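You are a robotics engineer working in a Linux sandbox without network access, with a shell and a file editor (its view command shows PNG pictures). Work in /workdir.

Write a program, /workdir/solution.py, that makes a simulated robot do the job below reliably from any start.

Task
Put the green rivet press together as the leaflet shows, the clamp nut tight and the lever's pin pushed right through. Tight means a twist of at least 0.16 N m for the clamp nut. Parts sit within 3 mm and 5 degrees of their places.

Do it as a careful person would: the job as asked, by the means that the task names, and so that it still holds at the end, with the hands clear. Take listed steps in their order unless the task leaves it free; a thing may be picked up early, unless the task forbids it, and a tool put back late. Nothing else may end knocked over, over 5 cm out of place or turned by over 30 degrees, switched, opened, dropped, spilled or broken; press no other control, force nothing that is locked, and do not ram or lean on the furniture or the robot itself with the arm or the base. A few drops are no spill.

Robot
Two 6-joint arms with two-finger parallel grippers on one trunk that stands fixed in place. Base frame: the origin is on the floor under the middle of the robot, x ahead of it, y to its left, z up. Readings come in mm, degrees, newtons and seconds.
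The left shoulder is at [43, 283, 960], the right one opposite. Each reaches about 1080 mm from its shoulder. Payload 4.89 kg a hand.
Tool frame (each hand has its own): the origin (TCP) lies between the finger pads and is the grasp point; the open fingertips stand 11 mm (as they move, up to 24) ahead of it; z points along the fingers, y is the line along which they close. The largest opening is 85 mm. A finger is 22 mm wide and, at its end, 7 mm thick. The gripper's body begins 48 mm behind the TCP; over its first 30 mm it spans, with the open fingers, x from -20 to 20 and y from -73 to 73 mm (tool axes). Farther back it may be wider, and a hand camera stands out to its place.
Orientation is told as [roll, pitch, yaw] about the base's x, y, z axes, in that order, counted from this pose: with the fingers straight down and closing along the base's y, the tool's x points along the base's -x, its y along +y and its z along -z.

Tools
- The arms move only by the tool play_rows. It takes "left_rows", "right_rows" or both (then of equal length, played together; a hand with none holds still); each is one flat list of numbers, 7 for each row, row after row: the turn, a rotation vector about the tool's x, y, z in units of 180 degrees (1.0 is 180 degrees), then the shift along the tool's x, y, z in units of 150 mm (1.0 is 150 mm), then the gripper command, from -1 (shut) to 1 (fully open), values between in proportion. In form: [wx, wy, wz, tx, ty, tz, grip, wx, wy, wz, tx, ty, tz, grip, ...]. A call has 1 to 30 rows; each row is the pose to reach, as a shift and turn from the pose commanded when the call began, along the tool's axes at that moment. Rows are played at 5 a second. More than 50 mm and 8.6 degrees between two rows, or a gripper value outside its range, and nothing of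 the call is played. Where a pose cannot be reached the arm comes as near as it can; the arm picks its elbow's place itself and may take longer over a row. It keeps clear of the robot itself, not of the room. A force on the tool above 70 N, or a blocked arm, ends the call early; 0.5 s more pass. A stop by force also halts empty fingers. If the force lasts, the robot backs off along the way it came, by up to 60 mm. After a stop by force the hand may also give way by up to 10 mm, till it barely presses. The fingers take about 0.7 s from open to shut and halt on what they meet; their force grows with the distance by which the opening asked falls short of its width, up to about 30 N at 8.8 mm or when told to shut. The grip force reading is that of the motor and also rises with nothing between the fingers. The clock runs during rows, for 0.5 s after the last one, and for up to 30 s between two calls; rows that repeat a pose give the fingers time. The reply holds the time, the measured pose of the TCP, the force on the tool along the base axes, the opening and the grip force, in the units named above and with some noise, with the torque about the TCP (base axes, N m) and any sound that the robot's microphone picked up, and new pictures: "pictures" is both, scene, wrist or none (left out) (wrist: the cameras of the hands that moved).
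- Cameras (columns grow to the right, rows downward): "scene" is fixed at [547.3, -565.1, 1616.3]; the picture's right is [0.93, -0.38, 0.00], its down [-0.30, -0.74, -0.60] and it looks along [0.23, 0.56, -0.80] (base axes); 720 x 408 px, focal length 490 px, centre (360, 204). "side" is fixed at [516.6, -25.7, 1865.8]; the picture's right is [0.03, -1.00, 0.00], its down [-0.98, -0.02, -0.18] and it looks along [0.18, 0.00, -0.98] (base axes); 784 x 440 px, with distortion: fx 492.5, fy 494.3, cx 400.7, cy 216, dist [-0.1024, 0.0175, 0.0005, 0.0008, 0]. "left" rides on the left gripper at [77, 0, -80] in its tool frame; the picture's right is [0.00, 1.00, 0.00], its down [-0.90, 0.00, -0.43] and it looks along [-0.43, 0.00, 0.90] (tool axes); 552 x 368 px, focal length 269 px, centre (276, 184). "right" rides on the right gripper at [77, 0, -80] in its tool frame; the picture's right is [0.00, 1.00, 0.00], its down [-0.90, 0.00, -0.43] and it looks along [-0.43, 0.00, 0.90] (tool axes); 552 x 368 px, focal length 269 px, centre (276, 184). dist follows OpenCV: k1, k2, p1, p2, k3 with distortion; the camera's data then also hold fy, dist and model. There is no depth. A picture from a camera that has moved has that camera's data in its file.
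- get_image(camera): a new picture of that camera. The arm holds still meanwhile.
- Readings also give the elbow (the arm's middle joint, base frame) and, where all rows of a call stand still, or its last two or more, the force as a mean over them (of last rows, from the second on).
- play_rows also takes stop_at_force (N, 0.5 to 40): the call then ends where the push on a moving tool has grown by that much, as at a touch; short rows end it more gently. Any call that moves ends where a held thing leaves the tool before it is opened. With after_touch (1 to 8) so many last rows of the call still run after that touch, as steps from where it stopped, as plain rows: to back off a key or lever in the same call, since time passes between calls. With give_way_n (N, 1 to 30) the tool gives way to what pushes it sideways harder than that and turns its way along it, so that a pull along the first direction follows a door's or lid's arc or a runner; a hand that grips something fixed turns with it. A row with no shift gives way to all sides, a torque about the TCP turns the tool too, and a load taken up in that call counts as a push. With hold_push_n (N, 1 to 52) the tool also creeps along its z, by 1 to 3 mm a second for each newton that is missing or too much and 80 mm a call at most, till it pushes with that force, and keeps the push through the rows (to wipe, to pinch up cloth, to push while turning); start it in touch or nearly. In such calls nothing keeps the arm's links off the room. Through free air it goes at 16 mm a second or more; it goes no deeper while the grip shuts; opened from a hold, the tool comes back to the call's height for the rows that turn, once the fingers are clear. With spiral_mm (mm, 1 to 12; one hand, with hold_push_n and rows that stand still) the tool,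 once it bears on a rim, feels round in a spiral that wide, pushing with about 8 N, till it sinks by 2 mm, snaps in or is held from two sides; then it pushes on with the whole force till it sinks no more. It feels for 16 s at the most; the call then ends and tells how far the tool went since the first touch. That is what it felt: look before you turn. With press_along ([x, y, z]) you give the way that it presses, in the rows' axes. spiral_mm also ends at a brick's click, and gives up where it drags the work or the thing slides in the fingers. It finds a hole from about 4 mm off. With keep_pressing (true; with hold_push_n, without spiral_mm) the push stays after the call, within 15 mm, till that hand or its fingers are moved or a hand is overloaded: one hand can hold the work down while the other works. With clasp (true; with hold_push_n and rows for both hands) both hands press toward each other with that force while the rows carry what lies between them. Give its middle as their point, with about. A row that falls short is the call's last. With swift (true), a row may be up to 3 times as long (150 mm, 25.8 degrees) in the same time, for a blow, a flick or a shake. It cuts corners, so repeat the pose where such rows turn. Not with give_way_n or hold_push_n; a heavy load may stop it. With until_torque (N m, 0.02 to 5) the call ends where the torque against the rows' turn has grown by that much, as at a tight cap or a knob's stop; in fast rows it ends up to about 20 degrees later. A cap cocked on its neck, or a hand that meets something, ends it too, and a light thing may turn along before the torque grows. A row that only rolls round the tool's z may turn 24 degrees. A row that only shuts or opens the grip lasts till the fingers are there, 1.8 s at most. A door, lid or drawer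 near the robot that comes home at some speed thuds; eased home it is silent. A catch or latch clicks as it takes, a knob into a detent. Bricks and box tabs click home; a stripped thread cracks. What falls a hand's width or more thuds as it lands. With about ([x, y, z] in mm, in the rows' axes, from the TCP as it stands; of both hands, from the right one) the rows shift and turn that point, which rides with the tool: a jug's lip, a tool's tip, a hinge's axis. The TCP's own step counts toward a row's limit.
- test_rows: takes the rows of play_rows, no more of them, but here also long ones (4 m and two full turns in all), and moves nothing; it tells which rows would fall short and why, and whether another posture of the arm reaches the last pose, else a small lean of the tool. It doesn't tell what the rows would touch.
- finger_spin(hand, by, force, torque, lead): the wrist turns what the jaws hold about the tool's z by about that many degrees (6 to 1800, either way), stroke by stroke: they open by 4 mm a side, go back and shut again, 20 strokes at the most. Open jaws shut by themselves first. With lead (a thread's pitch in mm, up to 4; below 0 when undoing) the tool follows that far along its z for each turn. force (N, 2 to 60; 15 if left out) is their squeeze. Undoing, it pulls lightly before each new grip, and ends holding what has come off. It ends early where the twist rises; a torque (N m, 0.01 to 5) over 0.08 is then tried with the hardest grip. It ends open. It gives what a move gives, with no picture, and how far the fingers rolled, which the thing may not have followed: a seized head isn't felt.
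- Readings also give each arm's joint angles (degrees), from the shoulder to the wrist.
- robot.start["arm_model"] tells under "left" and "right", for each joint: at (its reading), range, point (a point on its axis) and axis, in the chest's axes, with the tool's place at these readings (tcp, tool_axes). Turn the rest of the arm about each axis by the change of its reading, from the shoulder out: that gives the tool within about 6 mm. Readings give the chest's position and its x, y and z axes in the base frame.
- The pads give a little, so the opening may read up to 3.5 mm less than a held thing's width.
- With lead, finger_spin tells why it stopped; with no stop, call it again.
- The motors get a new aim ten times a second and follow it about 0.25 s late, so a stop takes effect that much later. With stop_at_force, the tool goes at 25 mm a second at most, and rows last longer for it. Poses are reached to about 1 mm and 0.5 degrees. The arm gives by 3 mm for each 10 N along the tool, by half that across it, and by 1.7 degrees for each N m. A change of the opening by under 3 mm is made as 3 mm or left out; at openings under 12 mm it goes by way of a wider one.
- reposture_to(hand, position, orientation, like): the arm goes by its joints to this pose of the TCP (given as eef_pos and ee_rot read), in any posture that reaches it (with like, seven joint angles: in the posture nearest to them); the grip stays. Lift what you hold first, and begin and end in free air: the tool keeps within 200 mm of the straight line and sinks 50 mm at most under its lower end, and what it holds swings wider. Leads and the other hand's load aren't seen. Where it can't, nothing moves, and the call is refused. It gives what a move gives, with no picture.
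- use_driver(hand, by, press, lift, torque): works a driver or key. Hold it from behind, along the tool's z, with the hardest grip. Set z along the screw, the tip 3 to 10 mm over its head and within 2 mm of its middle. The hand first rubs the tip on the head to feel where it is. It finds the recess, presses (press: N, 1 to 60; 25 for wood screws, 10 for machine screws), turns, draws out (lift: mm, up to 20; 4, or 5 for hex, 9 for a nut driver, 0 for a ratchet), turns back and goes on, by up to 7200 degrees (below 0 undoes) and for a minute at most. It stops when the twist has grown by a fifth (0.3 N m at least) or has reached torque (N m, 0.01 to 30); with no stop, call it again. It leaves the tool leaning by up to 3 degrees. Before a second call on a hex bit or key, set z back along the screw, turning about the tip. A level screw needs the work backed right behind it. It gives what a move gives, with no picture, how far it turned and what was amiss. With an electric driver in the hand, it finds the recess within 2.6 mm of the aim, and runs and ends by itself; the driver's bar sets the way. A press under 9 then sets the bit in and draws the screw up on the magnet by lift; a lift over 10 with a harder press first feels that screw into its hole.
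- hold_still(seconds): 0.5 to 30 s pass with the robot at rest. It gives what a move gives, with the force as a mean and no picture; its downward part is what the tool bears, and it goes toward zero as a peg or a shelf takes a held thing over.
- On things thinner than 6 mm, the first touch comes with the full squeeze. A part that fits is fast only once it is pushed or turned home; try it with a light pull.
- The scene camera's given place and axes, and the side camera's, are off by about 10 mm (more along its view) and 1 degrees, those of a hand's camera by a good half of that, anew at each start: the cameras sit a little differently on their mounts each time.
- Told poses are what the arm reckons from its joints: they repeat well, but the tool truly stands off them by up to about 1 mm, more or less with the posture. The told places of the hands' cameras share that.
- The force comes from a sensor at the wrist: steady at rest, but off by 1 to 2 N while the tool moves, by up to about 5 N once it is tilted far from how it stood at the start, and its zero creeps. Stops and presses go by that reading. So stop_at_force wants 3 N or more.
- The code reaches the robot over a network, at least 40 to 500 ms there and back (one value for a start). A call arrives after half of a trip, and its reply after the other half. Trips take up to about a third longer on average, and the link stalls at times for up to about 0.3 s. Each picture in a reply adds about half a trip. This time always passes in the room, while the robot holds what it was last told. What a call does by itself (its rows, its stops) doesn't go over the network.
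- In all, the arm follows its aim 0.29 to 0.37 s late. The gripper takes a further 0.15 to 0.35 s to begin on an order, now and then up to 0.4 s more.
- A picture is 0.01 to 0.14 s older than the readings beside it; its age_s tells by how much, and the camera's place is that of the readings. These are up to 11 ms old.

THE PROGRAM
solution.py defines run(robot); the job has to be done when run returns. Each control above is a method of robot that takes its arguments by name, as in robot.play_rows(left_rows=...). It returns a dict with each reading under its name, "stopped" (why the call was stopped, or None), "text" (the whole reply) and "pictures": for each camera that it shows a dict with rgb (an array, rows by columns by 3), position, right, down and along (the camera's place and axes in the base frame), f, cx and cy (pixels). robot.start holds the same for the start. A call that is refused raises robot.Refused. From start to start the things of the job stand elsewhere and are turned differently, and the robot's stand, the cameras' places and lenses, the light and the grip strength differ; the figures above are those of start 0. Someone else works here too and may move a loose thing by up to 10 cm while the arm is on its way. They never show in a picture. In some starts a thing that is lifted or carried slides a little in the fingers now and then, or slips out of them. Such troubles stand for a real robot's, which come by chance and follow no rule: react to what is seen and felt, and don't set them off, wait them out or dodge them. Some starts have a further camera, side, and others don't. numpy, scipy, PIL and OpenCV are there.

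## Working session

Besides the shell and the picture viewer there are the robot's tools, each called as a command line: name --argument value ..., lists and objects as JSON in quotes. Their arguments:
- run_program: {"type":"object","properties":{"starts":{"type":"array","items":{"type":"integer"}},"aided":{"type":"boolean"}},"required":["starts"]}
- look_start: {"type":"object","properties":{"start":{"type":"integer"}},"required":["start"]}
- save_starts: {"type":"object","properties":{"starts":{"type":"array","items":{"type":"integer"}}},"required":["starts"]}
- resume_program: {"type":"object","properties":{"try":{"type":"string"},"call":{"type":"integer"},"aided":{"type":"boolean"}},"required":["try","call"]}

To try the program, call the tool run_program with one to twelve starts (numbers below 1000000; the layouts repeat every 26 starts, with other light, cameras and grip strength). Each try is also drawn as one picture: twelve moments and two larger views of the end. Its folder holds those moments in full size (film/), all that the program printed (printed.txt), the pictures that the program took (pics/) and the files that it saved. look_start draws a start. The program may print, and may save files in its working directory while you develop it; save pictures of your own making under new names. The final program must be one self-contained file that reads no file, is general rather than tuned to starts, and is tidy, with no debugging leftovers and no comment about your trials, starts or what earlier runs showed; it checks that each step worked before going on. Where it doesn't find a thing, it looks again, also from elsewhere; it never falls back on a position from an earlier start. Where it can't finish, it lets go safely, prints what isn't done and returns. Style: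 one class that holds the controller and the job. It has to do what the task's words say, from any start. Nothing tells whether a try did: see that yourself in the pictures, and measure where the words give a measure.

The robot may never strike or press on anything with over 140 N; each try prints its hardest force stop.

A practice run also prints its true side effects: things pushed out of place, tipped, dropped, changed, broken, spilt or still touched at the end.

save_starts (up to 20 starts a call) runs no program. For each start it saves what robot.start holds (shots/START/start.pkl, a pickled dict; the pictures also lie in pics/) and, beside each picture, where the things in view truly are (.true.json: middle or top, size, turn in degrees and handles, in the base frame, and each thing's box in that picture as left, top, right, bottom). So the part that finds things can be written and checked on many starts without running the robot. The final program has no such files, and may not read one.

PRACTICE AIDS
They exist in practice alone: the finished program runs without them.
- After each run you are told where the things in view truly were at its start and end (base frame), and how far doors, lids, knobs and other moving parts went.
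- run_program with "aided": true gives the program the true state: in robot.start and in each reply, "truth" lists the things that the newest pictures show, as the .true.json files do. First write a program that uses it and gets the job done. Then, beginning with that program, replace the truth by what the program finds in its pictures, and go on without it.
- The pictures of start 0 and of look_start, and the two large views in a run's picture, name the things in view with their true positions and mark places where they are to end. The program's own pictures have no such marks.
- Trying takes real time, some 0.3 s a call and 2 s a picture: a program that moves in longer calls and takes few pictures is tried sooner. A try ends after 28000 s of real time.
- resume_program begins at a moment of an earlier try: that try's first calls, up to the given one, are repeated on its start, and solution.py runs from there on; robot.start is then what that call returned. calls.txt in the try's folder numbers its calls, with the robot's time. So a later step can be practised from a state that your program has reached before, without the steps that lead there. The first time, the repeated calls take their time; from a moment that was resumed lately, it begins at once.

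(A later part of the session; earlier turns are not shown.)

```bash
cd /workdir && cat src/4_vision.py
```

```text
    # ------------------------------------------------------------ seeing

    def look(self, hand):
        """Takes a picture with a hand's camera. A hand's first picture has to show mostly bench."""
        shot = self.robot.get_image(camera=hand)['pictures'][hand]
        rgb, told = shot['rgb'].astype(np.float32), camera_pose(shot)
        bench = self.bench_colour.setdefault(hand, np.median(rgb[90:230, 130:420], axis=(0, 1)))
        tools = {side: self.tool(side) for side in HANDS}
        tools[hand] = told @ invert(self.mount[hand])
        image = cv2.GaussianBlur(rgb * np.float32(130 / bench.mean()), (0, 0), 0.6)
        slopes = np.stack([cv2.Sobel(image, -1, *order) / 8 for order in ((1, 0), (0, 1))], axis=-1)
        return SimpleNamespace(hand=hand, told=told, offset=np.zeros(3), tools=tools,
                               gaps={side: round(self.gap(side)) for side in HANDS},
                               focal=shot['f'], centre=np.array([shot['cx'], shot['cy']]) - 0.5,
                               size=np.array(rgb.shape[1::-1]), colours=colour_maps(rgb, bench),
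                               image=image, slopes=slopes)

    def eye(self, view):
        return shift(view.offset) @ view.told @ self.mount_error[view.hand]

    def project(self, view, points):
        """The pixels of points, and which of them lie in the picture."""
        local = apply(invert(self.eye(view)), points)
        pixels = view.focal * local[..., :2] / np.maximum(local[..., 2:], 1) + view.centre
        return pixels, (local[..., 2] > 20) & (pixels > 3).all(-1) & (pixels < view.size - 4).all(-1)

    def blockers(self, view, names):
        """The hands and these things as groups of solids, each with its pose and a margin."""
        groups = [(hand_solids(view.gaps[side])[:-2 if side == view.hand else None], view.tools[side], 1.0)
                  for side in HANDS]
        return groups + [(SHAPES[name].solids, self.where[name], -1.2) for name in names]

    def in_sight(self, view, name, pose, points, own=True):
        eye = self.eye(view)[:3, 3]
        seen = self.project(view, points)[1]
        groups = self.blockers(view, set(self.where) - {name}) + own * [(SHAPES[name].solids, pose, -0.25)]
        for solids, frame, margin in groups:
            back = invert(frame)
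            seen[seen] = ~screened(solids, apply(back, points[seen]), apply(back, eye), margin)
        return seen

    def unexplained(self, view, name=None):
        """The pixels that show neither a hand nor a piece of a known thing that might be taken for this one."""
        alike = {name and SHAPES[name].solids[0].colour, 'paper', name != 'die' and 'wood'}
        pieces = [([solid for solid in SHAPES[other].solids if solid.colour in alike], pose, 0)
                  for other, pose in self.where.items() if other != name]
        free = np.ones(view.size[::-1], np.uint8)
        for solids, frame, _ in self.blockers(view, []) + pieces:
            for solid in solids:
                corners = apply(frame, np.vstack(solid.corners))
                if apply(invert(self.eye(view)), corners)[:, 2].min() > 5:
                    cv2.fillConvexPoly(free, cv2.convexHull(self.project(view, corners)[0].astype(np.int32)), 0)
        return cv2.erode(free, np.ones((4, 4), np.uint8))

    def visible_edges(self, view, name, pose):
        """Points on the edges of a thing that a picture should show distinctly, with pixels and normals."""
        points, directions, numbers = outline_of(SHAPES[name], apply(invert(pose), self.eye(view)[:3, 3]))
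        points, directions = apply(pose, points), directions @ pose[:3, :3].T
        wanted = 0.08 * np.minimum(np.bincount(numbers), EDGE_WORTH).sum()
        keep = self.in_sight(view, name, pose, points)
        points, numbers = points[keep], numbers[keep]
        pixels = self.project(view, points)[0]
        along = unit(self.project(view, points + 0.1 * directions[keep])[0] - pixels)
        normals = along[:, ::-1] * [1, -1]
        one, two = cKDTree(pixels).query_pairs(6, output_type='ndarray').T
        twins = ((numbers[one] != numbers[two]) & (abs((along[one] * along[two]).sum(1)) > 0.9)
                 & (abs(((pixels[one] - pixels[two]) * normals[one]).sum(1)) < 2.5))
        keep = ~np.isin(np.arange(len(points)), [one[twins], two[twins]])
        eye, points, normals, numbers = self.eye(view), points[keep], normals[keep], numbers[keep]
        local = apply(invert(eye), points)
        inward = -(normals * local[:, :2]).sum(1) / local[:, 2]
        pull = np.column_stack([normals, inward]) * view.focal / local[:, 2:] @ eye[:3, :3].T
        return SimpleNamespace(points=points, pixels=pixels[keep], normals=normals, pull=pull, wanted=wanted,
                               shares=np.minimum(1, EDGE_WORTH / np.bincount(numbers)[numbers]))

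    def match(self, view, name, pose, reach):
        """Pairs the visible edges of a thing at this pose with edges in the picture."""
        edges = self.visible_edges(view, name, pose)
        image, colour = view.image, SHAPES[name].solids[0].colour
        if reach > 3 and colour != 'wood':
            image = np.dstack([image, 100 * view.colours[COLOURS.index(colour)]])
        edges.misses, strengths = nearest_edges(image, edges.pixels, edges.normals, reach)
        edges.weights = ramp(strengths, 4, 20)
        return edges

    def scan(self, name, views, pose, directions):
        """Slides a thing over a plane and returns the few poses at which its edges meet the most contrast."""
        offsets = np.mgrid[-16:17, -16:17].reshape(2, -1).T @ directions * 0.6 * SHAPES[name].step
        scores = np.zeros(len(offsets))
        for view in views:
            edges = self.visible_edges(view, name, pose)
            pixels, inside = self.project(view, edges.points + offsets[:, None])
            columns, rows = np.moveaxis((pixels + 0.5) * inside[..., None], -1, 0).astype(int)
            across = (view.slopes[rows, columns] @ edges.normals[:, :, None])[..., 0]
            scores += (inside * ramp(length(across), 3, 16)) @ edges.shares
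        grid = scores.reshape(33, 33).astype(np.float32)
        peaks = np.flatnonzero(grid == cv2.dilate(grid, np.ones((3, 3))))
        return [shift(offsets[peak]) @ pose for peak in peaks[np.argsort(-scores[peaks])[:3]]]

    def refine(self, name, pose, views, slack, axes=np.eye(4), reaches=(6, 4, 2.5, 1.5, 1.5)):
        """Fits a thing's edges to pictures. Slack is how far it may shift along and turn about the axes."""
        frame = axes.copy()
        frame[:3, 3] = apply(pose, SHAPES[name].middle)
        inside, twist = invert(frame) @ pose, np.zeros(6)
        for reach in reaches:
            found = [self.match(view, name, pose, reach) for view in views]
            jacobian = np.vstack([leverage(edges, frame @ shift(twist[:3])) for edges in found])
            step, support = robust_step(jacobian, found, slack, twist, reach, PICTURE_WORTH)
            twist += step
            pose = frame @ nudge(twist) @ inside
        return SimpleNamespace(pose=pose, support=support)

    def likeness(self, name, poses, views, masks=None):
        """How well the colours on and around a thing agree with the pictures; with masks, for many poses."""
        form, chance = SHAPES[name], np.random.default_rng(0)
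        spots, labels = form.skin, form.colours
        if form.solids[0].colour == 'wood':
            spots = np.vstack([edge for edge in form.edges if edge[0, 2] > form.corners[:, 2].min()])
            spots[:, 3:] = 0, 0, 1
        chosen = chance.permutation(len(spots))[:140 if len(poses) > 200 else 400]
        halo = chance.permutation(form.halo[abs(form.halo[:, 3:] @ poses[0, 2, :3]) < 0.5, :3])[:24]
        turned = np.swapaxes(poses[:, :3, :3], 1, 2)
        points = np.vstack([spots[chosen, :3], halo]) @ turned + poses[:, None, :3, 3]
        normals, own = spots[chosen, 3:] @ turned, len(chosen)
        labels = np.append(labels[chosen], [form.colours[0]] * len(halo))
        mirrors = labels[:own] == np.where(normals[..., 2] < 0.5, COLOURS.index('steel'), -1)
        mirrors |= labels[:own] == np.where(normals[..., 2] > 0.9, COLOURS.index('brass'), -1)
        agreed, asked = np.zeros((2, *points.shape[:2]))
        for number, view in enumerate(views):
            pixels, inside = self.project(view, points)
            columns, rows = np.moveaxis((pixels + 0.5) * inside[..., None], -1, 0).astype(int)
            sight = unit(self.eye(view)[:3, 3] - form.middle @ turned - poses[:, :3, 3])
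            weight = 1.0 * inside * (masks[number][rows, columns] if masks else
                                     self.in_sight(view, name, poses[0], points[0], own=False))
            weight[:, :own] *= np.maximum((normals @ sight[..., None])[..., 0], 0) * ~mirrors
            agreed += weight * view.colours[labels, rows, columns]
            asked += weight
        on = agreed[:, :own].sum(1) / (asked[:, :own].sum(1) + 0.04 * (~mirrors).sum(1) + 0.1)
        return on * (1 - (agreed[:, own:].sum(1) + 1) / (asked[:, own:].sum(1) + 2))

    def coverage(self, views, masks, colour, points):
        """How much of a colour the pictures show around each point."""
        agreed, asked = np.zeros((2, len(points)))
        for view, mask in zip(views, masks):
            pixels, inside = self.project(view, points)
            columns, rows = ((pixels + 0.5) * inside[:, None]).astype(int).T
            amount = cv2.blur(view.colours[COLOURS.index(colour)].astype(np.float32) * mask, (9, 9))
            agreed += inside * mask[rows, columns] * amount[rows, columns]
            asked += inside * mask[rows, columns]
        return agreed / (asked + 0.3)

    def outline_bench(self, views, height):
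        grid = np.moveaxis(np.mgrid[350:1500:10, -1000:1000:10, height:height + 1], 0, -1)
        share = self.coverage(views, [self.unexplained(view) for view in views], 'bench', grid.reshape(-1, 3))
        area = cv2.morphologyEx((share > 0.6).astype(np.uint8).reshape(grid.shape[:2]), cv2.MORPH_OPEN, np.ones((5, 5)))
        _, pieces, sizes, _ = cv2.connectedComponentsWithStats(area)
        top = grid[pieces == 1 + sizes[1:, cv2.CC_STAT_AREA].argmax()][:, 0, :2]
        self.bench = prism('bench', cv2.boxPoints(cv2.minAreaRect(top.astype(np.float32))), 0, height)

    def footing(self, name, poses, floor):
        """The share of a lying thing that would, at each pose, be over the bench and clear of all else."""
        skin = np.random.default_rng(0).permutation(SHAPES[name].skin[:, :3])[:12]
        points = (skin @ np.swapaxes(poses[:, :3, :3], 1, 2) + poses[:, None, :3, 3]).reshape(-1, 3)
        points[:, 2] = floor + 4
        clear = distance([self.bench], points * [1, 1, 0.5]) < 0
        for other, pose in self.where.items():
            clear &= distance(SHAPES[other].solids, apply(invert(pose), points)) > 0
        return clear.reshape(len(poses), -1).mean(1)

    def search(self, name, views, resting, floor, yaws=range(0, 360, 15)):
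        """The likeliest poses of a thing that rests in this attitude at this height, by colour."""
        form, masks = SHAPES[name], [self.unexplained(view, name) for view in views]
        landmark = apply(resting, np.vstack(form.solids[0].corners).mean(0))
        drop = floor - apply(resting, form.corners)[:, 2].min()
        resting = shift(*-landmark[:2], drop) @ resting
        cell, (low, high) = 2 * form.step, np.percentile(self.bench.outline, [0, 100], axis=0)
        spots = np.mgrid[low[0]:high[0]:cell, low[1]:high[1]:cell, 1:2].reshape(3, -1).T
        away = np.min([length((spots - shoulder)[:, :2]) for shoulder in self.shoulder.values()], axis=0)
        spots = spots[(distance([self.bench], spots) < 0) & (away < 1000 + form.span)]
        spots[:, 2] = landmark[2] + drop
        yaws = [0] if name in ROUND and abs(resting[2, 2]) > 0.99 else yaws
        spots = spots[np.argsort(-self.coverage(views, masks, form.solids[0].colour, spots))[:6000 // len(yaws)]]
        places = np.array([(x, y, yaw) for x, y, _ in spots for yaw in yaws])

        def judge(tried):
            poses = flat_poses(tried) @ resting
            footing = self.footing(name, poses, floor) if abs(resting[2, 2]) < 0.9 else 1
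            return self.likeness(name, poses, views, masks) * footing ** 2

        scores, best, chance = judge(places), [], np.random.default_rng(0)
        for _ in range(6):
            place = places[scores.argmax()]
            scores[(length(places[:, :2] - place[:2]) < 25) & (abs(wrap(places[:, 2] - place[2])) < 50)] = -1
            for size in (1, 0.5, 0.25):
                tries = place + size * chance.normal(size=(100, 3)) * [cell, cell, 8 * (len(yaws) > 1)]
                tries[0] = place
                worth = judge(tries)
                place = tries[worth.argmax()]
            best.append((worth.max(), flat_poses(place[None])[0] @ resting))
        return [pose for _, pose in sorted(best, key=lambda found: -found[0])[:4]]

    def showing(self, views, point):
        """The three nearest pictures that show a point."""
        views = sorted(views, key=lambda view: length(view.told[:3, 3] - point))
        return [view for view in views if self.project(view, point[None])[1][0]][:3]

    def fits(self, name, views, guesses, slack, axes=None):
        """Fits each guessed pose to the pictures; the fit that they bear out best comes first."""
        fits = []
        for guess in guesses:
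            near = self.showing(views, apply(guess, SHAPES[name].middle))
            fit = self.refine(name, guess, near if near and name != 'leaflet' else views, slack,
                              turn('z', bearing(guess[:3, 0])) if axes is None else axes)
            fit.colour = self.likeness(name, fit.pose[None], views)[0]
            fit.worth = (0.1 + fit.colour) * fit.support ** 2
            fits.append(fit)
        return sorted(fits, key=lambda fit: -fit.worth)

    def polish(self, name, views, guesses, propped=False):
        """Fits a resting thing from the guessed poses, then from likely ones around the best of them."""
        slack = (15, 15, 0.5, 25, 0.7, 15) if name == 'lever' else (15, 15, 0.3, 0.2, 0.2, 15)
        slack = np.maximum(slack, 7 * propped)
        likely = []
        for fit in self.fits(name, views, guesses, slack)[:3]:
            near = self.showing(views, apply(fit.pose, SHAPES[name].middle))
            likely += [fit.pose] + self.scan(name, near, fit.pose, np.eye(3)[:2])
        if name == 'lever':
            rolled = [likely[0] @ turn('x', roll) for roll in np.arange(22.5, 180, 22.5)]
            near = self.showing(views, apply(likely[0], SHAPES[name].middle))
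            likely += [self.scan(name, near, pose, np.eye(3)[:2])[0] for pose in rolled]
        fits = self.fits(name, views, likely, slack) + self.fits(name, views, guesses[:2], slack / 100)
        fit = max(fits, key=lambda fit: fit.worth)
        if name == 'lever' and fit.pose[2, 2] < 0:
            fit.pose = fit.pose @ turn('x', 180)
        return fit

    def find_fixture(self, name, views):
        """The pose of the leaflet, the die's block or the lever's cradle that the pictures bear out best."""
        floor, yaw = self.bench.high, bearing(self.where['base'][:3, 0])
        if name == 'block':
            guesses = [shift(apply(self.where['die'], (0, 0, 14))) @ turn('z', angle) for angle in range(0, 360, 30)]
        elif name == 'cradle':
            guesses = [pose @ shift(along, 0, 0) for pose in self.search(name, views, np.eye(4), floor, [yaw])
                       for along in (-24, -12, 0, 12, 24)]
            guesses.append(shift(*apply(self.where['lever'], (68, 0, 0))[:2], floor) @ turn('z', yaw))
        else:
            guesses = self.search(name, views, np.eye(4), floor, range(-45, 46, 15))
        return self.polish(name, views, guesses)

    def find(self, name, views, fallen=False):
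        """The pose of a resting part that the pictures bear out best."""
        fits, thickest = [], np.vstack(SHAPES[name].solids[0].corners).mean(0)
        rests = RESTS[name] + fallen * FALLS[name]
        for resting, height in rests + fallen * [(resting, PLATE) for resting, _ in rests]:
            fits.append(self.polish(name, views, self.search(name, views, resting, self.bench.high + height)))
            if name not in ROUND or abs(resting[2, 2]) < 0.9:
                pose = fits[-1].pose
                fits.append(self.polish(name, views, [about(apply(pose, thickest), turn('z', 180)) @ pose]))
        fit = max(fits, key=lambda fit: fit.worth)
        if fallen and len(self.showing(views, apply(fit.pose, SHAPES[name].middle))) > 1:
            rival = self.polish(name, views, [shift(0, 0, height) @ fit.pose for height in (0, 5, 10)], propped=True)
            fit = rival if rival.worth > 1.3 * fit.worth else fit
        return fit

    def calibrate(self, views, base, twists):
        """Fits the base's pose together with the twists by which the cameras sit off their told places."""
        twists, offsets = np.array(twists, float), np.zeros((len(views), 3))
        for reach, give in ((14, 6), (10, 6), (7, 4), (4, 2), (2.5, 0.5), (1.5, 0.4), (1.5, 0.4)):
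            self.mount_error = {hand: nudge(twist) for hand, twist in zip(HANDS, twists)}
            blocks, found = [], []
            for number, view in enumerate(views):
                view.offset = offsets[number]
                edges = self.match(view, 'base', base, reach)
                block = np.zeros((len(edges.misses), 18 + offsets.size))
                first = 6 + 6 * HANDS.index(view.hand)
                block[:, :6] = leverage(edges, base)
                block[:, first:first + 6] = -leverage(edges, self.eye(view))
                block[:, 18 + 3 * number:21 + 3 * number] = -edges.pull
                blocks.append(block)
                found.append(edges)
            slack = [50, 50, 50, 0.01, 0.01, 20] + [6, 6, 8, 0.6, 0.6, 0.6] * 2 + [give] * offsets.size
            strain = np.concatenate([np.zeros(6), twists.ravel(), offsets.ravel()])
            step, support = robust_step(np.vstack(blocks), found, slack, strain, reach)
            base = base @ nudge(step[:6] * [1, 1, 1, 0, 0, 1])
            twists += step[6:18].reshape(2, 6)
            offsets += step[18:].reshape(-1, 3)
        return SimpleNamespace(base=base, twists=twists, support=support)

    def viewpoint(self, hand, target, veer, lean):
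        """A free pose within reach from which a hand's camera looks at a point from well above, or None."""
        heading, cloud = bearing(target - self.shoulder[hand]), self.obstacles(hand)
        for tilt, far in product((0, 10, 20, 30, 40), range(230, 400, 20)):
            pose = (shift(target) @ turn('z', heading) @ turn('y', -tilt) @ attitude(veer, lean)
                    @ shift(-apply(self.mount[hand], (0, 0, far))))
            posture = self.posture(hand, pose)
            if (pose[2, 3] > self.bench.high + 160 and posture.stretch < 795 and abs(posture.roll) < 168
                    and self.clearance(hand, pose, WIDE, cloud) >= 25):
                return pose
        return None

    def look_at(self, target, veer=0, lean=0, hands=HANDS):
        """A close picture of a point, as a list that is empty if no free hand can take it."""
        for hand in sorted(hands, key=lambda side: length(target - self.shoulder[side])):
            if hand not in self.held:
                self.park(self.other(hand))
                pose = self.viewpoint(hand, target, veer, lean)
                if pose is not None:
                    self.opening[hand] = WIDE
                    self.travel(hand, pose)
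                    return [self.look(hand)]
        return []

    def look_across(self, hand, name):
        """Brings a hand's camera to where it best tells how the other hand's load stands before its place."""
        carrier = self.other(hand)
        pose, view = self.where[name], self.look(carrier)
        self.opening[hand] = self.opening[hand] if hand in self.held else 30
        gap = round(self.gap(hand)) if hand in self.held else 30
        wrist = np.column_stack([self.posture(carrier, self.aim[carrier]).joints, [60] * 3])
        cloud = np.vstack([self.obstacles(hand), wrist])
        cloud = np.vstack([cloud, cloud - np.append(self.places(name)[1], 0)])

        def knowledge(picture):
            rows = leverage(self.visible_edges(picture, name, pose), pose)
            return rows.T @ rows / max(1, len(rows) / PICTURE_WORTH)

        known, options = knowledge(view) + np.eye(6) / 25, []
        for yaw, lean, far in product(range(-90, 91, 15), (20, 40, 55), (140, 180, 230, 290, 360)):
            tool = shift(pose[:3, 3]) @ attitude(yaw, lean) @ shift(-apply(self.mount[hand], (0, -0.2 * far, far)))
            posture = self.posture(hand, tool)
            if (posture.stretch < 795 and abs(posture.roll) < 165
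                    and self.clearance(hand, tool, gap, cloud, self.held.get(hand)) >= 20):
                picture = SimpleNamespace(**{**vars(view), 'hand': hand, 'told': tool @ self.mount[hand],
                                             'tools': {**view.tools, hand: tool}, 'gaps': {**view.gaps, hand: gap}})
                options.append((np.trace(np.linalg.inv(known + knowledge(picture))[:3, :3]), tool))
        for _, tool in sorted(options, key=lambda option: option[0])[:7:2]:
            with suppress(RuntimeError):
                self.travel(hand, tool)
                return

    def overview(self, aside=0):
        """Pictures of the whole bench from above."""
        views = []
        for hand in self.free_hands():
            side = np.sign(self.shoulder[hand][1])
            self.park(self.other(hand))
            self.opening[hand] = WIDE
            for x, y, z, yaw, lean in ((690, 330, 1090, 0, 0), (850, 370, 1050, -90, 0), (660, 130, 1110, 0, 28)):
                self.travel(hand, shift(x, side * (y + aside) + 50, z) @ attitude(side * yaw, lean))
                views.append(self.look(hand))
        return views

    def locate(self, name, views):
        """Finds a resting part for sure. Pictures that it takes to that end are added to the views."""
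        for number, veer in enumerate((0, 75, -75, None, 0, 140, -140, 40)):
            if views:
                fit = self.find(name, views, fallen=name in self.handled or number > 1)
                middle = apply(fit.pose, SHAPES[name].middle)
                close = [view for view in self.showing(views, middle) if length(view.told[:3, 3] - middle) < 300]
                clear = fit.support > 0.55 or (number > 1 and fit.worth > 0.11)
                if clear and fit.colour > 0.15 and len(close) > (name in self.handled):
                    self.where[name] = fit.pose
                    return
            views += self.look_at(middle, veer) if views and veer is not None else self.overview(-90)
        raise RuntimeError(f'the {name} is not to be seen')

    def lose(self, name):
        """Notes that a part is no longer where it was thought to be."""
        self.last_seen[name] = np.append(apply(self.where.pop(name), SHAPES[name].middle)[:2], self.bench.high)

    def find_base(self):
        """Finds the bench, the leaflet, the base and how the cameras sit."""
        self.views, around = self.overview(), []
        self.outline_bench(self.views, 740)
        guesses = [self.search('base', self.views, np.eye(4), height)[0] for height in range(700, 781, 20)]
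        self.where['base'] = guesses[2]
        self.where['leaflet'] = self.find_fixture('leaflet', self.views).pose
        middle = apply(guesses[2], (45, 0, 10))
        for hand, (veer, lean) in product(HANDS[::-1], ((-150, 0), (-75, -5), (0, 25), (75, -15), (150, 0))):
            around += self.look_at(middle, veer, lean, [hand])
        flip = about(SHAPES['base'].middle, turn('z', 180))
        fits = [self.calibrate(around, pose, np.zeros((2, 6))) for guess in guesses for pose in (guess, guess @ flip)]
        fit = max(fits, key=lambda fit: fit.support)
        fit = self.calibrate(around, fit.base, fit.twists)
        if fit.support < 0.7:
            raise RuntimeError('the base is not to be seen')
        self.where['base'] = fit.base
        self.outline_bench(self.views, fit.base[2, 3] - PLATE)
        self.views += around[2::5]
        del self.where['leaflet']
        self.where['leaflet'] = self.find_fixture('leaflet', self.views).pose

    def find_parts(self):
        for name in PLAINEST_FIRST:
            if name not in self.where:
                self.locate(name, self.views)
        for name in ('block', 'cradle'):
            fit = self.find_fixture(name, self.views)
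            if fit.support < 0.5:
                fit = self.find_fixture(name, self.views + self.look_at(apply(fit.pose, SHAPES[name].middle), 60))
            if fit.support > 0.42:
                self.where[name] = fit.pose
        self.views.clear()
```

```bash
cd /workdir && head -c 29000 src/5_job.py
```

```text
    # ------------------------------------------------------------ handling

    def anchored_look(self, hand):
        """A picture whose camera is set right by the base in it, as the arm stands a little off its told pose."""
        view, base = self.look(hand), self.where['base']
        fit = self.refine('base', base, [view], (0.6, 0.6, 0.6, 0.01, 0.01, 0.01), reaches=(4, 2.5, 1.5, 1.5))
        view.offset = base[:3, 3] - fit.pose[:3, 3]
        return view

    def watch(self, *hands):
        """Pictures of the press by these hands; they also tell how the head stands in its play on the column."""
        views, base = [self.anchored_look(hand) for hand in hands], self.where['base']
        if 'head' in self.done:
            yaws = spin_of(invert(base) @ self.where['head'])[2], -1.5, 0, 1.5
            fits = [self.refine('head', base @ SEATS['head'].pose @ turn('z', yaw) @ turn('y', 0.4), views,
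                                (0.5, 0.6, 0.4, 0.2, 0.4, 1.5), base) for yaw in yaws]
            fit = max(fits, key=lambda fit: fit.support)
            self.where['head'] = fit.pose if fit.support > 0.4 else self.where['head']
        return views

    def holds(self, hand):
        return hand in self.held and abs(self.gap(hand) - self.held[hand].width + 0.7) < 3

    def aligned(self, pose, goal):
        """A round thing's pose, laid on the goal's axis with the least turn."""
        pose = spin(swing(pose[:3, 2], goal[:3, 2])) @ pose
        return shift(goal[:3, 3] - pose[:3, 3]) @ pose

    def apart(self, name, pose, other):
        """The farthest that any point of a thing moves from one pose to another."""
        return length(apply(pose, SHAPES[name].corners) - apply(other, SHAPES[name].corners)).max()

    def pick(self, plan):
        """Takes a thing as planned, watching it on the way down; False if the plan no longer suits."""
        hand, name = plan.hand, plan.name
        self.park(self.other(hand), self.where[name], plan.goal)
        self.opening[hand] = plan.opening
        self.travel(hand, shift(0, 0, 55) @ self.where[name] @ plan.reach)
        for above, below in ((55, 22), (22, 0)):
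            before, fit = self.where[name], self.polish(name, [self.look(hand)], [self.where[name]])
            if fit.support < 0.42 or fit.colour < 0.12:
                self.lose(name)
                self.move_by(hand, (0, 0, 40), pace=10)
                return False
            self.where[name] = pose = self.aligned(before, fit.pose) if name in ROUND else fit.pose
            if (self.apart(name, before, pose) > 10 or abs((pose @ plan.reach)[2, 1]) > 0.1
                    or self.taking(hand, plan, pose, self.obstacles(without=name))[0] == np.inf):
                return False
            self.settle(hand, shift(0, 0, above) @ pose @ plan.reach)
            self.move(hand, shift(0, 0, below) @ pose @ plan.reach, pace=4, stop_at_force=5)
            if self.tool(hand)[2, 3] - (pose @ plan.reach)[2, 3] > below + 2.5:
                self.lose(name)
                self.mishaps[name] += 1
                raise RuntimeError(f'the fingers met something on the way to the {name}')
        self.set_fingers(hand, 0)
        plan.origin = self.where[name] @ plan.reach @ invert(plan.grip)
        plan.trusted, plan.doubtful, plan.outside = plan.grip, False, None
        self.held[hand] = plan
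        self.handled.add(name)
        if not self.holds(hand):
            self.mishaps[name] += 1
            raise RuntimeError(f'the fingers missed the {name}')
        self.move_by(hand, (0, 0, 20), pace=4)
        self.move_by(hand, (0, 0, 25), pace=10)
        self.check_hold(hand, [self.look(hand)])
        return True

    def check_hold(self, hand, views):
        """Measures the pose of what a hand holds. The first of the pictures is that hand's own.

        The part is taken to have slid or tilted between the pads only if that fits the pictures clearly better."""
        load = self.held[hand]
        name, alone = load.name, len(views) == 1
        if not self.holds(hand):
            raise RuntimeError(f'the {name} has slipped out')
        if name == 'pin' and load.width == 18 and self.gap(hand) < 17:
            load.width, load.trusted = 16, turn('z', 30) @ load.trusted
        tool = shift(views[0].offset) @ views[0].tools[hand]
        pose, give = tool @ invert(load.trusted), 1 if name == 'lever' else 0.15
        fit = self.refine(name, pose, views, (1, 0.5, 0.7, 0.15, give, give), tool)
        if fit.support < 0.75 or (name == 'lever' and not alone):
            pads, plane = apply(tool, (0, 0, fingertip(load.width) - 6)), tool[:3, [0, 2]].T
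            tilted = [about(pads, spin(tool[:3, 1] * angle)) @ pose for angle in (0, -3, 3, -7, 7, -14, 14, -24, 24)]
            tilted += [self.scan(name, views, guess, plane)[0] for guess in tilted]
            for guesses, tilt in ((self.scan(name, views, pose, plane), give), (tilted, 3)):
                rival = self.fits(name, views, guesses, (3, 0.5, 3, 0.15, tilt, give), tool)[0]
                fit = rival if rival.support > fit.support + (0.27 if alone else 0.12) else fit
        if name == 'lever' and not alone and load.outside is None:
            slid = self.scan(name, views[1:], fit.pose, fit.pose[:3, [0, 2]].T * [[0.5], [0.2]])[0]
            fit = self.refine(name, slid, views, (0.5, 0.5, 0.5, 0.15, 0.5, 0.5), tool, reaches=(2.5, 1.5, 1.5))
        if fit.support < 0.3 and not alone and load.outside is None:
            raise RuntimeError(f'the {name} does not sit right in the hand')
        load.grip, self.where[name] = invert(fit.pose) @ tool, fit.pose
        load.doubtful = alone and (load.doubtful or fit.support < 0.3 or self.apart(name, pose, fit.pose) > 2.5)
        load.trusted = load.trusted if alone else load.grip
        return fit.pose

    def let_go(self, hand):
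        self.set_fingers(hand, self.held.pop(hand).width + 9)

    def lower(self, hand, depth):
        """Lowers a load till it bears on something, lets go and lifts the hand."""
        self.move_by(hand, (0, 0, -depth), pace=2, stop_at_force=4)
        self.let_go(hand)
        self.move_by(hand, (0, 0, 50), pace=10)

    def set_down(self, hand, goal):
        """Sets what a hand holds on the bench."""
        load = self.held[hand]
        self.park(self.other(hand), goal)
        self.travel(hand, shift(0, 0, 55) @ goal @ load.trusted)
        self.move_by(hand, (0, 0, -45), pace=5, stop_at_force=5)
        self.lower(hand, 16)
        self.where[load.name] = goal

    def roll_upright(self):
        """Rolls the lever under the shut fingertips till its bar stands on edge, as the jaws need it."""
        pose, cloud, up = self.where['lever'], self.obstacles(without='lever'), np.array([0, 0, 40])
        aside, ways = np.cross([0, 0, HANDLE], pose[:3, 0]) * np.arctan2(pose[2, 1], pose[2, 2]), []
        for hand, along, flip in product(self.free_hands(), (140, 168, 196), (0, 180)):
            top = apply(pose, (along, 0, 0)) + (0, 0, HANDLE + fingertip(0))
            start, end = (shift(top + share * aside) @ attitude(bearing(aside) + flip) for share in (-0.5, 1.5))
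            ways.append((max(self.bother(hand, tool, up, (0, 0), cloud) for tool in (start, end)), hand, start))
        bother, hand, start = min(ways, key=lambda way: way[0])
        if bother == np.inf:
            raise RuntimeError('the lever lies on its side where no hand can roll it')
        self.park(self.other(hand))
        self.opening[hand] = 0
        self.travel(hand, shift(up) @ start)
        if not self.move(hand, shift(0, 0, -5) @ start, pace=2, stop_at_force=3):
            self.move_by(hand, 2 * aside, pace=2, hold_push_n=5)
        self.move_by(hand, up, pace=8)
        self.lose('lever')

    def bring_near(self, name, hands):
        """A plan by which one of the hands takes a part to its place; if need be the part is shifted first."""
        for _ in range(6):
            for part in PLAINEST_FIRST:
                if part not in self.where:
                    self.locate(part, self.look_at(self.last_seen[part]))
            if name == 'lever' and abs(self.where[name][2, 1]) > 0.26:
                self.roll_upright()
                continue
            plan = self.plan(name, self.where[name], hands)
            if plan:
                return plan
            plan = self.relay(name, hands) or self.make_room(name)
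            if not plan:
                self.lose(name)
                raise RuntimeError(f'no hand can take the {name} from where it lies')
            if self.pick(plan):
                self.set_down(plan.hand, plan.goal)
        raise RuntimeError(f'the {name} does not come within reach')

    def fetch(self, name, hands=HANDS):
        """Gets a part into one of the hands, gripped as its place needs it, and tells into which."""
        for _ in range(6):
            for hand, load in list(self.held.items()):
                if not load.final:
                    self.set_down(hand, load.goal)
                elif load.name == name:
                    return hand
            self.pick(self.bring_near(name, hands))
        raise RuntimeError(f'the {name} could not be taken')

    def present(self, hand):
        """Carries a part to just before its place; higher, if it is in doubt how it sits in the hand."""
        load = self.held[hand]
        goals, way_out = self.places(load.name)
        bother, goal = self.best_goal(hand, load.trusted, load.width, goals, way_out, self.obstacles(without=load.name), {})
        if bother == np.inf:
            raise RuntimeError(f'the {load.name} sits too badly in the hand')
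        doubt = load.doubtful * min(30, self.apart(load.name, invert(load.grip), invert(load.trusted)))
        self.travel(hand, shift(way_out + (0, 0, doubt)) @ goal @ load.trusted)

    def correct(self, hand, pose, share):
        """Moves a part seen at a pose to a share of the way out of its place; tells how far off it was."""
        name = self.held[hand].name
        goals, way_out = self.places(name)
        goal = shift(share * way_out) @ (self.aligned(pose, goals[0]) if name in ROUND else goals[0])
        self.move(hand, goal @ invert(pose) @ self.aim[hand], pace=3, twirl=2)
        return self.apart(name, pose, goal)

    def line_up(self, hand, *helpers):
        """Sets a part right before its place; False if that takes a second camera."""
        for _ in range(4):
            pose = self.check_hold(hand, self.watch(hand, *helpers))
            if self.held[hand].doubtful or self.correct(hand, pose, 1) < 1.2:
                break
        return not self.held[hand].doubtful

    def insert(self, hand, *helpers, forces=(5, 5), beyond=3):
        """Moves a lined-up part into its place and returns the pose in which it is seen there.

        Where it meets a rim it backs off and tries a little aside. Once the pin is in the fork, it is the lever
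        that is moved aside instead."""
        load, lined_up = self.held[hand], dict(self.aim)
        place, way_out = SEATS[load.name], self.places(load.name)[1]
        inward, end, force = -unit(way_out), self.tool(hand)[:3, 3] - way_out, forces[0]
        searches = {side: list(place.search @ self.where[place.parent][:3, :3].T) for side in HANDS}
        load.outside = self.aim[hand]

        def left():
            return (end - self.tool(hand)[:3, 3]) @ inward

        while True:
            self.move_by(hand, inward * (left() + beyond), pace=2, stop_at_force=force)
            if left() < min(6, 0.6 + place.depth / 2) or not self.holds(hand):
                pose = self.check_hold(hand, self.watch(hand, *helpers))
                if length((pose - self.places(load.name)[0][0])[:3, 3]) < 7:
                    return pose
                raise RuntimeError(f'the {load.name} has shifted in the fingers')
            mover = self.other(hand) if load.name == 'pin' and left() < place.depth - 5 else hand
            if not searches[mover]:
                raise RuntimeError(f'the {load.name} does not go in')
            self.move_by(hand, -inward * (6 if load.name == 'pin' else 2.5), pace=3)
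            self.aim[hand] = self.tool(hand)
            advance = (self.aim[mover] - lined_up[mover])[:3, 3] @ inward * inward
            self.move(mover, shift(advance + searches[mover].pop(0)) @ lined_up[mover], pace=1.5, stop_at_force=8)
            force = min(force + 4, forces[1])

    def sits(self, name, views, goal):
        """Tells whether a part is seen in its place. If it is seen close by, its pose is noted as well."""
        fit = self.fits(name, views, [goal], (1, 1, 1.5, 1, 1, 1.5))[0]
        if fit.support < 0.4 or fit.colour < 0.1:
            return False
        self.where[name] = fit.pose
        return length(apply(fit.pose, SHAPES[name].middle) - apply(goal, SHAPES[name].middle)) < 2.5

    # ------------------------------------------------------------ the steps

    def fit(self, name):
        """Takes a part, sets it in its place and sees that it sits there."""
        if name in self.handled and name not in self.where:
            goal = self.places(name)[0][0]
            if self.sits(name, self.look_at(goal[:3, 3], 50, 15) + self.look_at(goal[:3, 3], -50, 15), goal):
                return
        hand = self.fetch(name)
        helper = self.other(hand)
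        self.park(helper)
        self.present(hand)
        if self.line_up(hand):
            self.insert(hand)
        else:
            self.look_across(helper, name)
            self.line_up(hand, helper)
            self.insert(hand, helper)
            self.park(helper)
        self.let_go(hand)
        self.move_by(hand, (0, 0, 35), pace=8)
        if not self.sits(name, self.watch(hand), self.places(name)[0][0]):
            self.lose(name)
            raise RuntimeError(f'the {name} does not sit in its place')

    def twist(self, hand):
        """The torque with which something resists the hand's clockwise turn."""
        return self.reply[hand + '_wrist_torque'][2]

    def tighten(self):
        """Runs the nut down in quarter turns that keep the fingers clear of the fork, then nips it up."""
        base = self.where['base']
        options = [(hand, bearing(base[:3, 0]) + flip) for hand in HANDS for flip in (0, 180)]

        def on_nut(yaw, height):
            return shift(apply(base, (0, 0, height + 5))) @ attitude(yaw) @ shift(0, 0, -fingertip(41))

        def strain(hand, yaw):
            postures = [self.posture(hand, on_nut(yaw + angle, 130)) for angle in (-50, 0, 50)]
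            return postures[1].stretch + 1000 * (abs(postures[1].roll) > 118)

        hand, yaw = min(options, key=lambda option: strain(*option))
        height = apply(invert(base), self.where['nut'][:3, 3])[2]
        self.park(self.other(hand))
        self.opening[hand] = 52
        self.travel(hand, on_nut(yaw + 45, height + 30))
        base = shift(-self.anchored_look(hand).offset) @ base
        for _ in range(45):
            self.move(hand, on_nut(yaw + 45, height), pace=5, twirl=8.4)
            self.set_fingers(hand, 0)
            if abs(self.gap(hand) - 41) > 2.5:
                self.set_fingers(hand, 50)
                raise RuntimeError('the fingers missed the nut')
            height = max(90, height - PITCH / 4)
            self.where['nut'] = self.where['base'] @ shift(0, 0, height)
            free = self.move(hand, on_nut(yaw - 45, height), twirl=3.5 if height < 93 else 8.4, until_torque=0.095)
            self.set_fingers(hand, 50)
            if not free and self.nip_up(hand, yaw):
                self.move_by(hand, (0, 0, 35), pace=8)
                if not self.sits('nut', self.watch(hand), self.where['base'] @ shift(0, 0, 90)):
                    raise RuntimeError('the nut is tight but not down on the head')
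                return
        raise RuntimeError('the nut does not get tight')

    def nip_up(self, hand, yaw):
        """Turns the nut on by single degrees till it is tight, with a margin for the sensor's noise."""
        left = wrap(bearing(-self.aim[hand][:3, 0]) - yaw) + 45
        if left < 45:
            self.move(hand, self.aim[hand] @ turn('z', -30 * ((90 - left) // 30)))
        slack = []
        for _ in range(6):
            self.follow(hand, [self.aim[hand]])
            slack.append(self.twist(hand))
        self.set_fingers(hand, 0)
        twists = [0, 0]
        while len(twists) < 45 and np.median(twists[-3:]) < TIGHT:
            self.follow(hand, [self.aim[hand] @ turn('z', 1)] * 2)
            twists.append(self.twist(hand) - np.mean(slack))
        self.set_fingers(hand, 50)
        return np.median(twists[-3:]) >= TIGHT

    def drive_home(self, hand):
        """Lets go of the pin, pushes on its head with the shut fingertips and tells whether it is right through."""
        goals, way_out = self.places('pin')
        outward, end = unit(way_out), apply(goals[0], (0, 0, -25.8)) - (0, 0, 3)

        def way():
            return end - apply(self.tool(hand), (-11, 0, fingertip(0)))

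        self.let_go(hand)
        self.move_by(hand, 45 * outward, pace=8)
        self.set_fingers(hand, 0)
        self.move_by(hand, way() + 16 * outward, pace=4, stop_at_force=10)
        for force in (20, 30, 40):
            self.move_by(hand, (way() @ outward - 9) * outward, pace=2, stop_at_force=force)
            home = way() @ outward > -2
            self.move_by(hand, 10 * outward, pace=2)
            if home:
                break
        self.opening[hand] = 30
        self.move_by(hand, (0, 0, 25), pace=8)
        return home

    def straighten(self, holder, watcher):
        """Leads the lever, and with it the head, to the middle of their play, and lowers it onto the ram."""
        base = self.where['base']
        for _ in range(4):
            lever = invert(base) @ self.check_hold(holder, self.watch(holder, watcher))
            pivot, yaw = lever[:3, 3], bearing(lever[:3, 0])
            if abs(pivot[1]) < 0.5 and abs(yaw) < 0.4:
                break
            change = shift(0, -pivot[1], 0) @ about(pivot, turn('z', -yaw))
            self.move(holder, base @ change @ invert(base) @ self.aim[holder], pace=1, stop_at_force=12)
        change = about(pivot, turn('y', LEVER_DROOP - 0.7 + np.degrees(lever[2, 0])))
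        self.move(holder, base @ change @ invert(base) @ self.aim[holder], pace=2, stop_at_force=6)

    def is_pinned(self, holder):
        """Tells by a light pull whether the pin holds the lever."""
        hung = self.aim[holder]
        loose = self.move_by(holder, 8 * unit(self.places('lever')[1]), pace=1, stop_at_force=5)
        self.move(holder, hung, pace=2, stop_at_force=8)
        return not loose

    def hang_lever(self):
        """One hand holds the lever in the fork while the other pushes the pin through."""
        handle = apply(self.places('lever')[0][0], (200, 0, 0))
        holder, pusher = sorted(HANDS, key=lambda hand: length(handle - self.shoulder[hand]) - length(
            self.where['base'][:3, 3] - self.shoulder[hand]))
        if not self.held:
            self.bring_near('lever', [holder])
        self.fetch('pin', [pusher])
        self.fetch('lever', [holder])
        self.park(pusher)
        self.present(holder)
        self.look_across(pusher, 'lever')
        self.line_up(holder, pusher)
        self.correct(holder, self.insert(holder, pusher, forces=(3, 3), beyond=0), 0)
        self.correct(holder, self.check_hold(holder, self.watch(holder, pusher)), 0)
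        self.present(pusher)
        if not self.line_up(pusher):
            self.line_up(pusher, holder)
        if not self.holds(holder):
            raise RuntimeError('the lever has slipped out')
        self.insert(pusher, forces=(14, 26), beyond=8)
        if not self.is_pinned(holder):
            raise RuntimeError('the pin has missed the hole in the lever')
        self.done.add('lever')
        try:
            if self.drive_home(pusher):
                self.done.add('pin')
            self.straighten(holder, pusher)
        finally:
            self.let_go(holder)
            self.move_by(holder, (0, 0, 40), pace=8)
        resting = self.where['base'] @ shift(63, 0, 142) @ turn('y', LEVER_DROOP)
        if self.sits('lever', self.watch(holder, pusher), resting):
            self.done.add('straightening')

    # ------------------------------------------------------------ the whole job

    def recover(self):
        """After a step has gone wrong: draws back what was on its way in, notes what has slipped, lifts the hands."""
        self.aim = {hand: self.tool(hand) for hand in HANDS}
        for hand, load in sorted(self.held.items(), key=lambda item: item[1].name != 'pin'):
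            if not self.holds(hand):
                self.lose(load.name)
                self.let_go(hand)
            elif load.outside is not None:
                self.move(hand, load.outside, pace=4, stop_at_force=30 if load.name == 'pin' else 12)
                load.outside, load.doubtful = None, True
        for hand in HANDS:
            self.move(hand, self.within_reach(hand, shift(0, 0, 40) @ self.aim[hand]), pace=8, stop_at_force=15)

    def empty_hands(self):
        """Puts what the hands hold back where it lay or, failing that, on whatever is beneath."""
        for hand, load in list(self.held.items()):
            with suppress(*self.troubles):
                self.set_down(hand, load.origin)
            if hand in self.held:
                self.aim[hand] = self.tool(hand)
                self.lower(hand, self.holds(hand) * (self.aim[hand][2, 3] - self.bench.high))
                self.lose(load.name)

    def attempt(self, title, step, *arguments):
        """Tries a step till it is done, now and then from a fresh grip, and tells whether it is."""
        for number in range(1, 10):
            try:
                step(*arguments)
                return True
            except self.troubles as trouble:
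                print(f'{title}: {trouble}')
            with suppress(*self.troubles):
                self.recover()
                if number % 3 == 0:
                    self.empty_hands()
            if title in self.done:
                return True
        return False

    def run(self):
        steps = [('finding the base', self.find_base), ('finding the parts', self.find_parts)]
        steps += [(name, self.fit, name) for name in ('die', 'guard', 'collar', 'head', 'nut')]
        steps += [('tightening', self.tighten), ('spring', self.fit, 'spring'), ('ram', self.fit, 'ram'),
                  ('lever', self.hang_lever)]
        for title, *step in steps:
            if title not in self.done:
                if not self.attempt(title, *step):
                    break
                self.done.add(title)
        for hand in HANDS:
            with suppress(*self.troubles):
                self.park(hand)
        undone = [title for title, *_ in steps + [('pin',), ('straightening',)] if title not in self.done]
        print('Not done: ' + ', '.join(undone) if undone else 'The press is put together.')


def run(robot):
    RivetPress(robot).run()
```

```bash
cd /workdir && cat tools/dev.py; cat tools/build.sh; cat tools/log.sh; ls runs/036_start1 | head -80; ls runs/031_start0 | head
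```

```text
# ======== development hooks (not part of the final program)
import sys, pickle, time, traceback, os
np.set_printoptions(precision=1, suppress=True, linewidth=200)

def true_poses(truth):
    out={}
    for t in truth or []:
        n=t['name'].split()[-1]; out[n]=t
    return out

_print=print
def print(*a,**k):
    with open('log.txt','a') as f: _print(*a,file=f)
    t=' '.join(map(str,a))
    if any(w in t for w in('END','Not done')): _print(t[:200])

class Proxy:
    def __init__(s,r,n=0): s.r=r; s.n=n; s.start=r.start; s.Refused=r.Refused; s.truth={}; s.raw=None
    def __getattr__(s,k):
        f=getattr(s.r,k)
        def g(**kw):
            s.n+=1; rep=f(**kw)
            if k=='get_image': s.truth=true_poses(rep.get('truth')); s.raw=rep['pictures'][kw['camera']]
            else:
                if rep['stopped'] and 'as much as was asked' not in rep['stopped']: print('      STOP',s.n,rep['stopped'][:150])
                for key in rep:
                    if 'sound' in key and rep[key]: print('      SOUND',s.n,rep[key])
            return rep
        return g

class Dev(RivetPress):
    def say(s,*a): print(f'[{s.robot.n} {s.reply["time_s"]:.0f}s]',*a,flush=True)
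    def err(s,n,pose):
        t=s.robot.truth.get(n)
        if t is None: return ''
        e=apply(pose,SHAPES[n].middle)-t['centre']
        return f"err {e} true {t['centre']} yaw {t['yaw']:.0f} tilt {t['tilt']}"
    def look(s,hand):
        v=super().look(hand); v.n=s.robot.n; v.truth=s.robot.truth
        raw=dict(s.robot.raw); raw['rgb']=cv2.imencode('.jpg',raw['rgb'],[1,97,cv2.IMWRITE_JPEG_SAMPLING_FACTOR,cv2.IMWRITE_JPEG_SAMPLING_FACTOR_444])[1]
        pickle.dump(dict(pic=raw,hand=hand,tools=v.tools,gaps=v.gaps,truth=s.robot.truth,where=dict(s.where),mount=s.mount,mount_error=s.mount_error,bench=s.bench,bench_colour=s.bench_colour,held={h:vars(l).copy() for h,l in s.held.items()},done=list(s.done)),open(f'view{v.n:04d}.pkl','wb'))
        return v
    def anchored_look(s,hand):
        v=super().anchored_look(hand); s.say('    anchor',hand,v.offset); return v
    def find(s,name,views,fallen=False):
        t=time.time(); f=super().find(name,views,fallen); m=apply(f.pose,SHAPES[name].middle)
        tr=[v.truth[name] for v in views if name in v.truth]
        s.say(f'  {"refind" if name in s.last_seen else "find"} {name} {m} up {f.pose[2,2]:.1f} views {len(views)} col {f.colour:.2f} sup {f.support:.2f}',f'err {m-tr[-1]["centre"]}' if tr else '',f'{time.time()-t:.0f}s'); return f
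    def polish(s,name,views,g,**k):
        f=super().polish(name,views,g,**k)
        if sys._getframe(1).f_code.co_name=='pick': s.say(f'    polish {name} col {f.colour:.2f} sup {f.support:.2f}',s.err(name,f.pose))
        return f
    def plan(s,name,pose,hands,*a):
        t=time.time(); p=super().plan(name,pose,hands,*a)
        if sys._getframe(1).f_code.co_name!='bring_near': return p
        if p:
            a=pose@p.reach; b=p.goal@p.grip; d=lambda T:f'yaw {bearing(T[:3,1])-90:.0f} lean {np.degrees(np.arcsin(T[:3,2]@np.cross(T[:3,1],[0,0,1]))):.0f}'
            s.say(f'  plan {name} {p.hand} cost {p.cost:.1f} open {p.opening} w {p.width} pick {a[:3,3]} {d(a)} -> {b[:3,3]} {d(b)} {time.time()-t:.0f}s')
        else: s.say(f'  plan {name} none {time.time()-t:.0f}s')
        return p
    def refine(s,*a,**k):
        s.lastfit=super().refine(*a,**k); return s.lastfit
    def check_hold(s,hand,views,**k):
        g=s.held[hand].trusted; p=super().check_hold(hand,views,**k); n=s.held[hand].name; m=SHAPES[n].middle
        d=apply(invert(s.held[hand].grip),m)-apply(invert(g),m)
        sup=s.refine(n,p,views,[.01]*6,reaches=(1.5,)).support
        s.say(f'    hold {n} gap {s.gap(hand)} shift {d} turn {spin_of(invert(s.held[hand].grip)@g)} sup {sup:.2f}','DOUBT'*bool(s.held[hand].doubtful),s.err(n,p)); return p
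    def watch(s,*hands):
        v=super().watch(*hands)
        if 'head' in s.done:
            r=invert(s.where['base'])@s.where['head']; s.say(f'    head {r[:3,3]} {spin_of(r)} sup {s.lastfit.support:.2f}',s.err('head',s.where['head']))
        return v
    def correct(s,hand,pose,share):
        a=s.aim[hand]; r=super().correct(hand,pose,share); s.say(f'    correct {s.held[hand].name} {r:.2f}',s.aim[hand][:3,3]-a[:3,3],spin_of(s.aim[hand]@invert(a))); return r
    def insert(s,hand,*h,**k):
        n=s.robot.n; p=s.tool(hand); name=s.held[hand].name; w=s.places(name)[1]; s.pushing=(hand,p,w); s.pecks=[]
        try: return super().insert(hand,*h,**k)
        finally: s.pushing=None; s.say(f'  push {name}','PECKS'*(len(s.pecks)>1),' '.join(s.pecks),s.reply[hand+'_ft_force'])
    def is_pinned(s,hand):
        p=s.tool(hand); r=super().is_pinned(hand); s.say('  pinned',r,s.tool(hand)[:3,3]-p[:3,3],s.reply[hand+'_ft_force']); return r
    def roll_upright(s):
        p=s.where['lever']; s.say('  ROLL',np.degrees(np.arctan2(p[2,1],p[2,2]))); super().roll_upright()
    def relay(s,name,hands):
        t=time.time(); p=super().relay(name,hands)
        if not p: s.say(f'  RELAY {name} none {time.time()-t:.0f}s'); return p
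        a=s.where[name]@p.reach; b=p.goal@p.grip; d=lambda T:f'yaw {bearing(T[:3,1])-90:.0f} lean {np.degrees(np.arcsin(T[:3,2]@np.cross(T[:3,1],[0,0,1]))):.0f}'
        s.say(f'  RELAY {name} {p.hand} cost {p.cost:.1f} open {p.opening} w {p.width} pick {a[:3,3]} {d(a)} -> {b[:3,3]} {d(b)} {time.time()-t:.0f}s'); return p
    def settle(s,hand,goal):
        try: super().settle(hand,goal)
        except RuntimeError: s.say('  SHORT',goal[:3,3],s.tool(hand)[:3,3],s.reply['text'][:300].replace(chr(10),' | ')); raise
    def look_across(s,hand,name):
        t=time.time(); super().look_across(hand,name); s.say('  ACROSS',name,s.reply[hand+'_eef_pos'],s.reply[hand+'_ee_rot'],f'{time.time()-t:.0f}s')
    def drive_home(s,hand):
        g=s.places('pin')[0][0]; s.homing=(hand,g); r=super().drive_home(hand); s.homing=None; return r
    def lose(s,name): s.say('  LOSE',name,s.err(name,s.where[name])); super().lose(name)
    def fits(s,*a,**k):
        r=super().fits(*a,**k); s.lastbest=r[0]; return r
    def follow(s,hand,poses,**o):
        p=s.tool(hand); r=super().follow(hand,poses,**o)
        if getattr(s,'pushing',None) and s.pushing[0]==hand and o.get('stop_at_force') not in(None,8): _,q,w=s.pushing; s.pecks.append(f'{(s.tool(hand)[:3,3]-q[:3,3]+w)@unit(w):.1f}')
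        if getattr(s,'homing',None) and o.get('stop_at_force',0)>=20: s.say('  home',r,apply(invert(s.homing[1])@s.tool(hand),(-11,0,fingertip(0))),s.reply[hand+'_ft_force'])
        if 'until_torque' in o and not r: s.say('  torque stop',s.reply[hand+'_eef_pos'],s.reply[hand+'_ee_rot'],s.reply[hand+'_wrist_torque'])
        return r
    def twist(s,hand):
        t=super().twist(hand); s.tw.append(t); return t
    def nip_up(s,hand,yaw):
        s.tw=[]; r=super().nip_up(hand,yaw); s.say('  nip',r,' '.join(f'{t*100:.0f}' for t in s.tw)); return r
    def sits(s,name,views,goal):
        r=super().sits(name,views,goal); f=s.lastbest; m=SHAPES[name].middle
        s.say(f'  sits {name} {r} {apply(f.pose,m)-apply(goal,m)} sup {f.support:.2f} col {f.colour:.2f}',s.err(name,f.pose)); return r
    def find_base(s):
        super().find_base(); s.say('base',s.where['base'][:3,3],f"{bearing(s.where['base'][:3,0]):.2f}")
    def dump(s): pickle.dump({k:v for k,v in vars(s).items() if k not in('robot','reply','troubles','views')},open(f'state{s.robot.n:04d}.pkl','wb'))
    def recover(s): super().recover(); s.dump()
    def attempt(s,title,step,*a):
        s.follow('left',[s.aim['left']]) if s.where else None
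        s.dump()
        s.say('STEP',step.__name__,*a,f'cpu {time.process_time():.0f}')
        def logged(*a):
            try: step(*a)
            except Exception as e: s.say('TROUBLE',repr(e)[:150],[f.name for f in traceback.extract_tb(e.__traceback__)][-4:]); raise
        return super().attempt(title,logged,*a)

def run(robot):
    if RESUME:
        b=Dev.__new__(Dev); vars(b).update(pickle.loads(RESUME)); b.robot=Proxy(robot,RESUME_AT); b.reply=robot.start; b.troubles=RuntimeError,ValueError,robot.Refused; b.views=[]; vars(b).setdefault('mishaps',dict.fromkeys(SEATS,0)); b.aim={h:b.tool(h) for h in HANDS} if b.aim is None else b.aim
    else: b=Dev(Proxy(robot))
    b.run(); b.say('END',f'cpu {time.process_time():.0f}')
#!/bin/bash
# build.sh final | dev [state.pkl]
cd /workdir
cat src/1_*.py src/2_*.py src/3_*.py src/4_*.py src/5_*.py > solution.py
if [ "$1" = dev ]; then
  cat tools/dev.py >> solution.py
  if [ -n "$2" ]; then python -c "
import sys,re,base64,zlib
print('import base64,zlib; RESUME=zlib.decompress(base64.b64decode(%r)); RESUME_AT=%d'%(base64.b64encode(zlib.compress(open('$2','rb').read())).decode(),int(re.findall(r'state(\d+)','$2')[0])))" >> solution.py
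  else echo "RESUME=None" >> solution.py; fi
fi
python -c "import solution" && wc -l solution.py
#!/bin/bash
# log.sh run [grep pattern] : the dev log without the survey's finds
grep -v ' find \|anchor' /workdir/runs/$1/log.txt | grep -E "${2:-.}" | sed 's/  */ /g; s/\[ /[/g; s/ \]/]/g; s/\.0,/,/g; s/\.0\]/]/g' | cut -c1-${3:-170}
calls.txt
film.png
log.txt
printed.txt
solution.py
state0505.pkl
state0607.pkl
view0510.pkl
view0514.pkl
view0518.pkl
view0522.pkl
view0525.pkl
view0528.pkl
view0532.pkl
view0535.pkl
view0542.pkl
view0545.pkl
view0551.pkl
view0563.pkl
view0566.pkl
view0572.pkl
view0582.pkl
view0585.pkl
view0591.pkl
view0595.pkl
view0597.pkl
view0603.pkl
view0606.pkl
view0611.pkl
view0614.pkl
view0621.pkl
view0633.pkl
view0636.pkl
view0643.pkl
view0650.pkl
view0654.pkl
view0657.pkl
view0663.pkl
view0667.pkl
view0671.pkl
view0672.pkl
view0674.pkl
view0675.pkl
view0681.pkl
view0682.pkl
view0684.pkl
view0685.pkl
view0689.pkl
view0695.pkl
view0705.pkl
view0706.pkl
view0708.pkl
view0709.pkl
view0711.pkl
view0712.pkl
view0716.pkl
view0717.pkl
calls.txt
film.png
log.txt
printed.txt
solution.py
state0000.pkl
state0057.pkl
state0088.pkl
state0125.pkl
state0147.pkl
```

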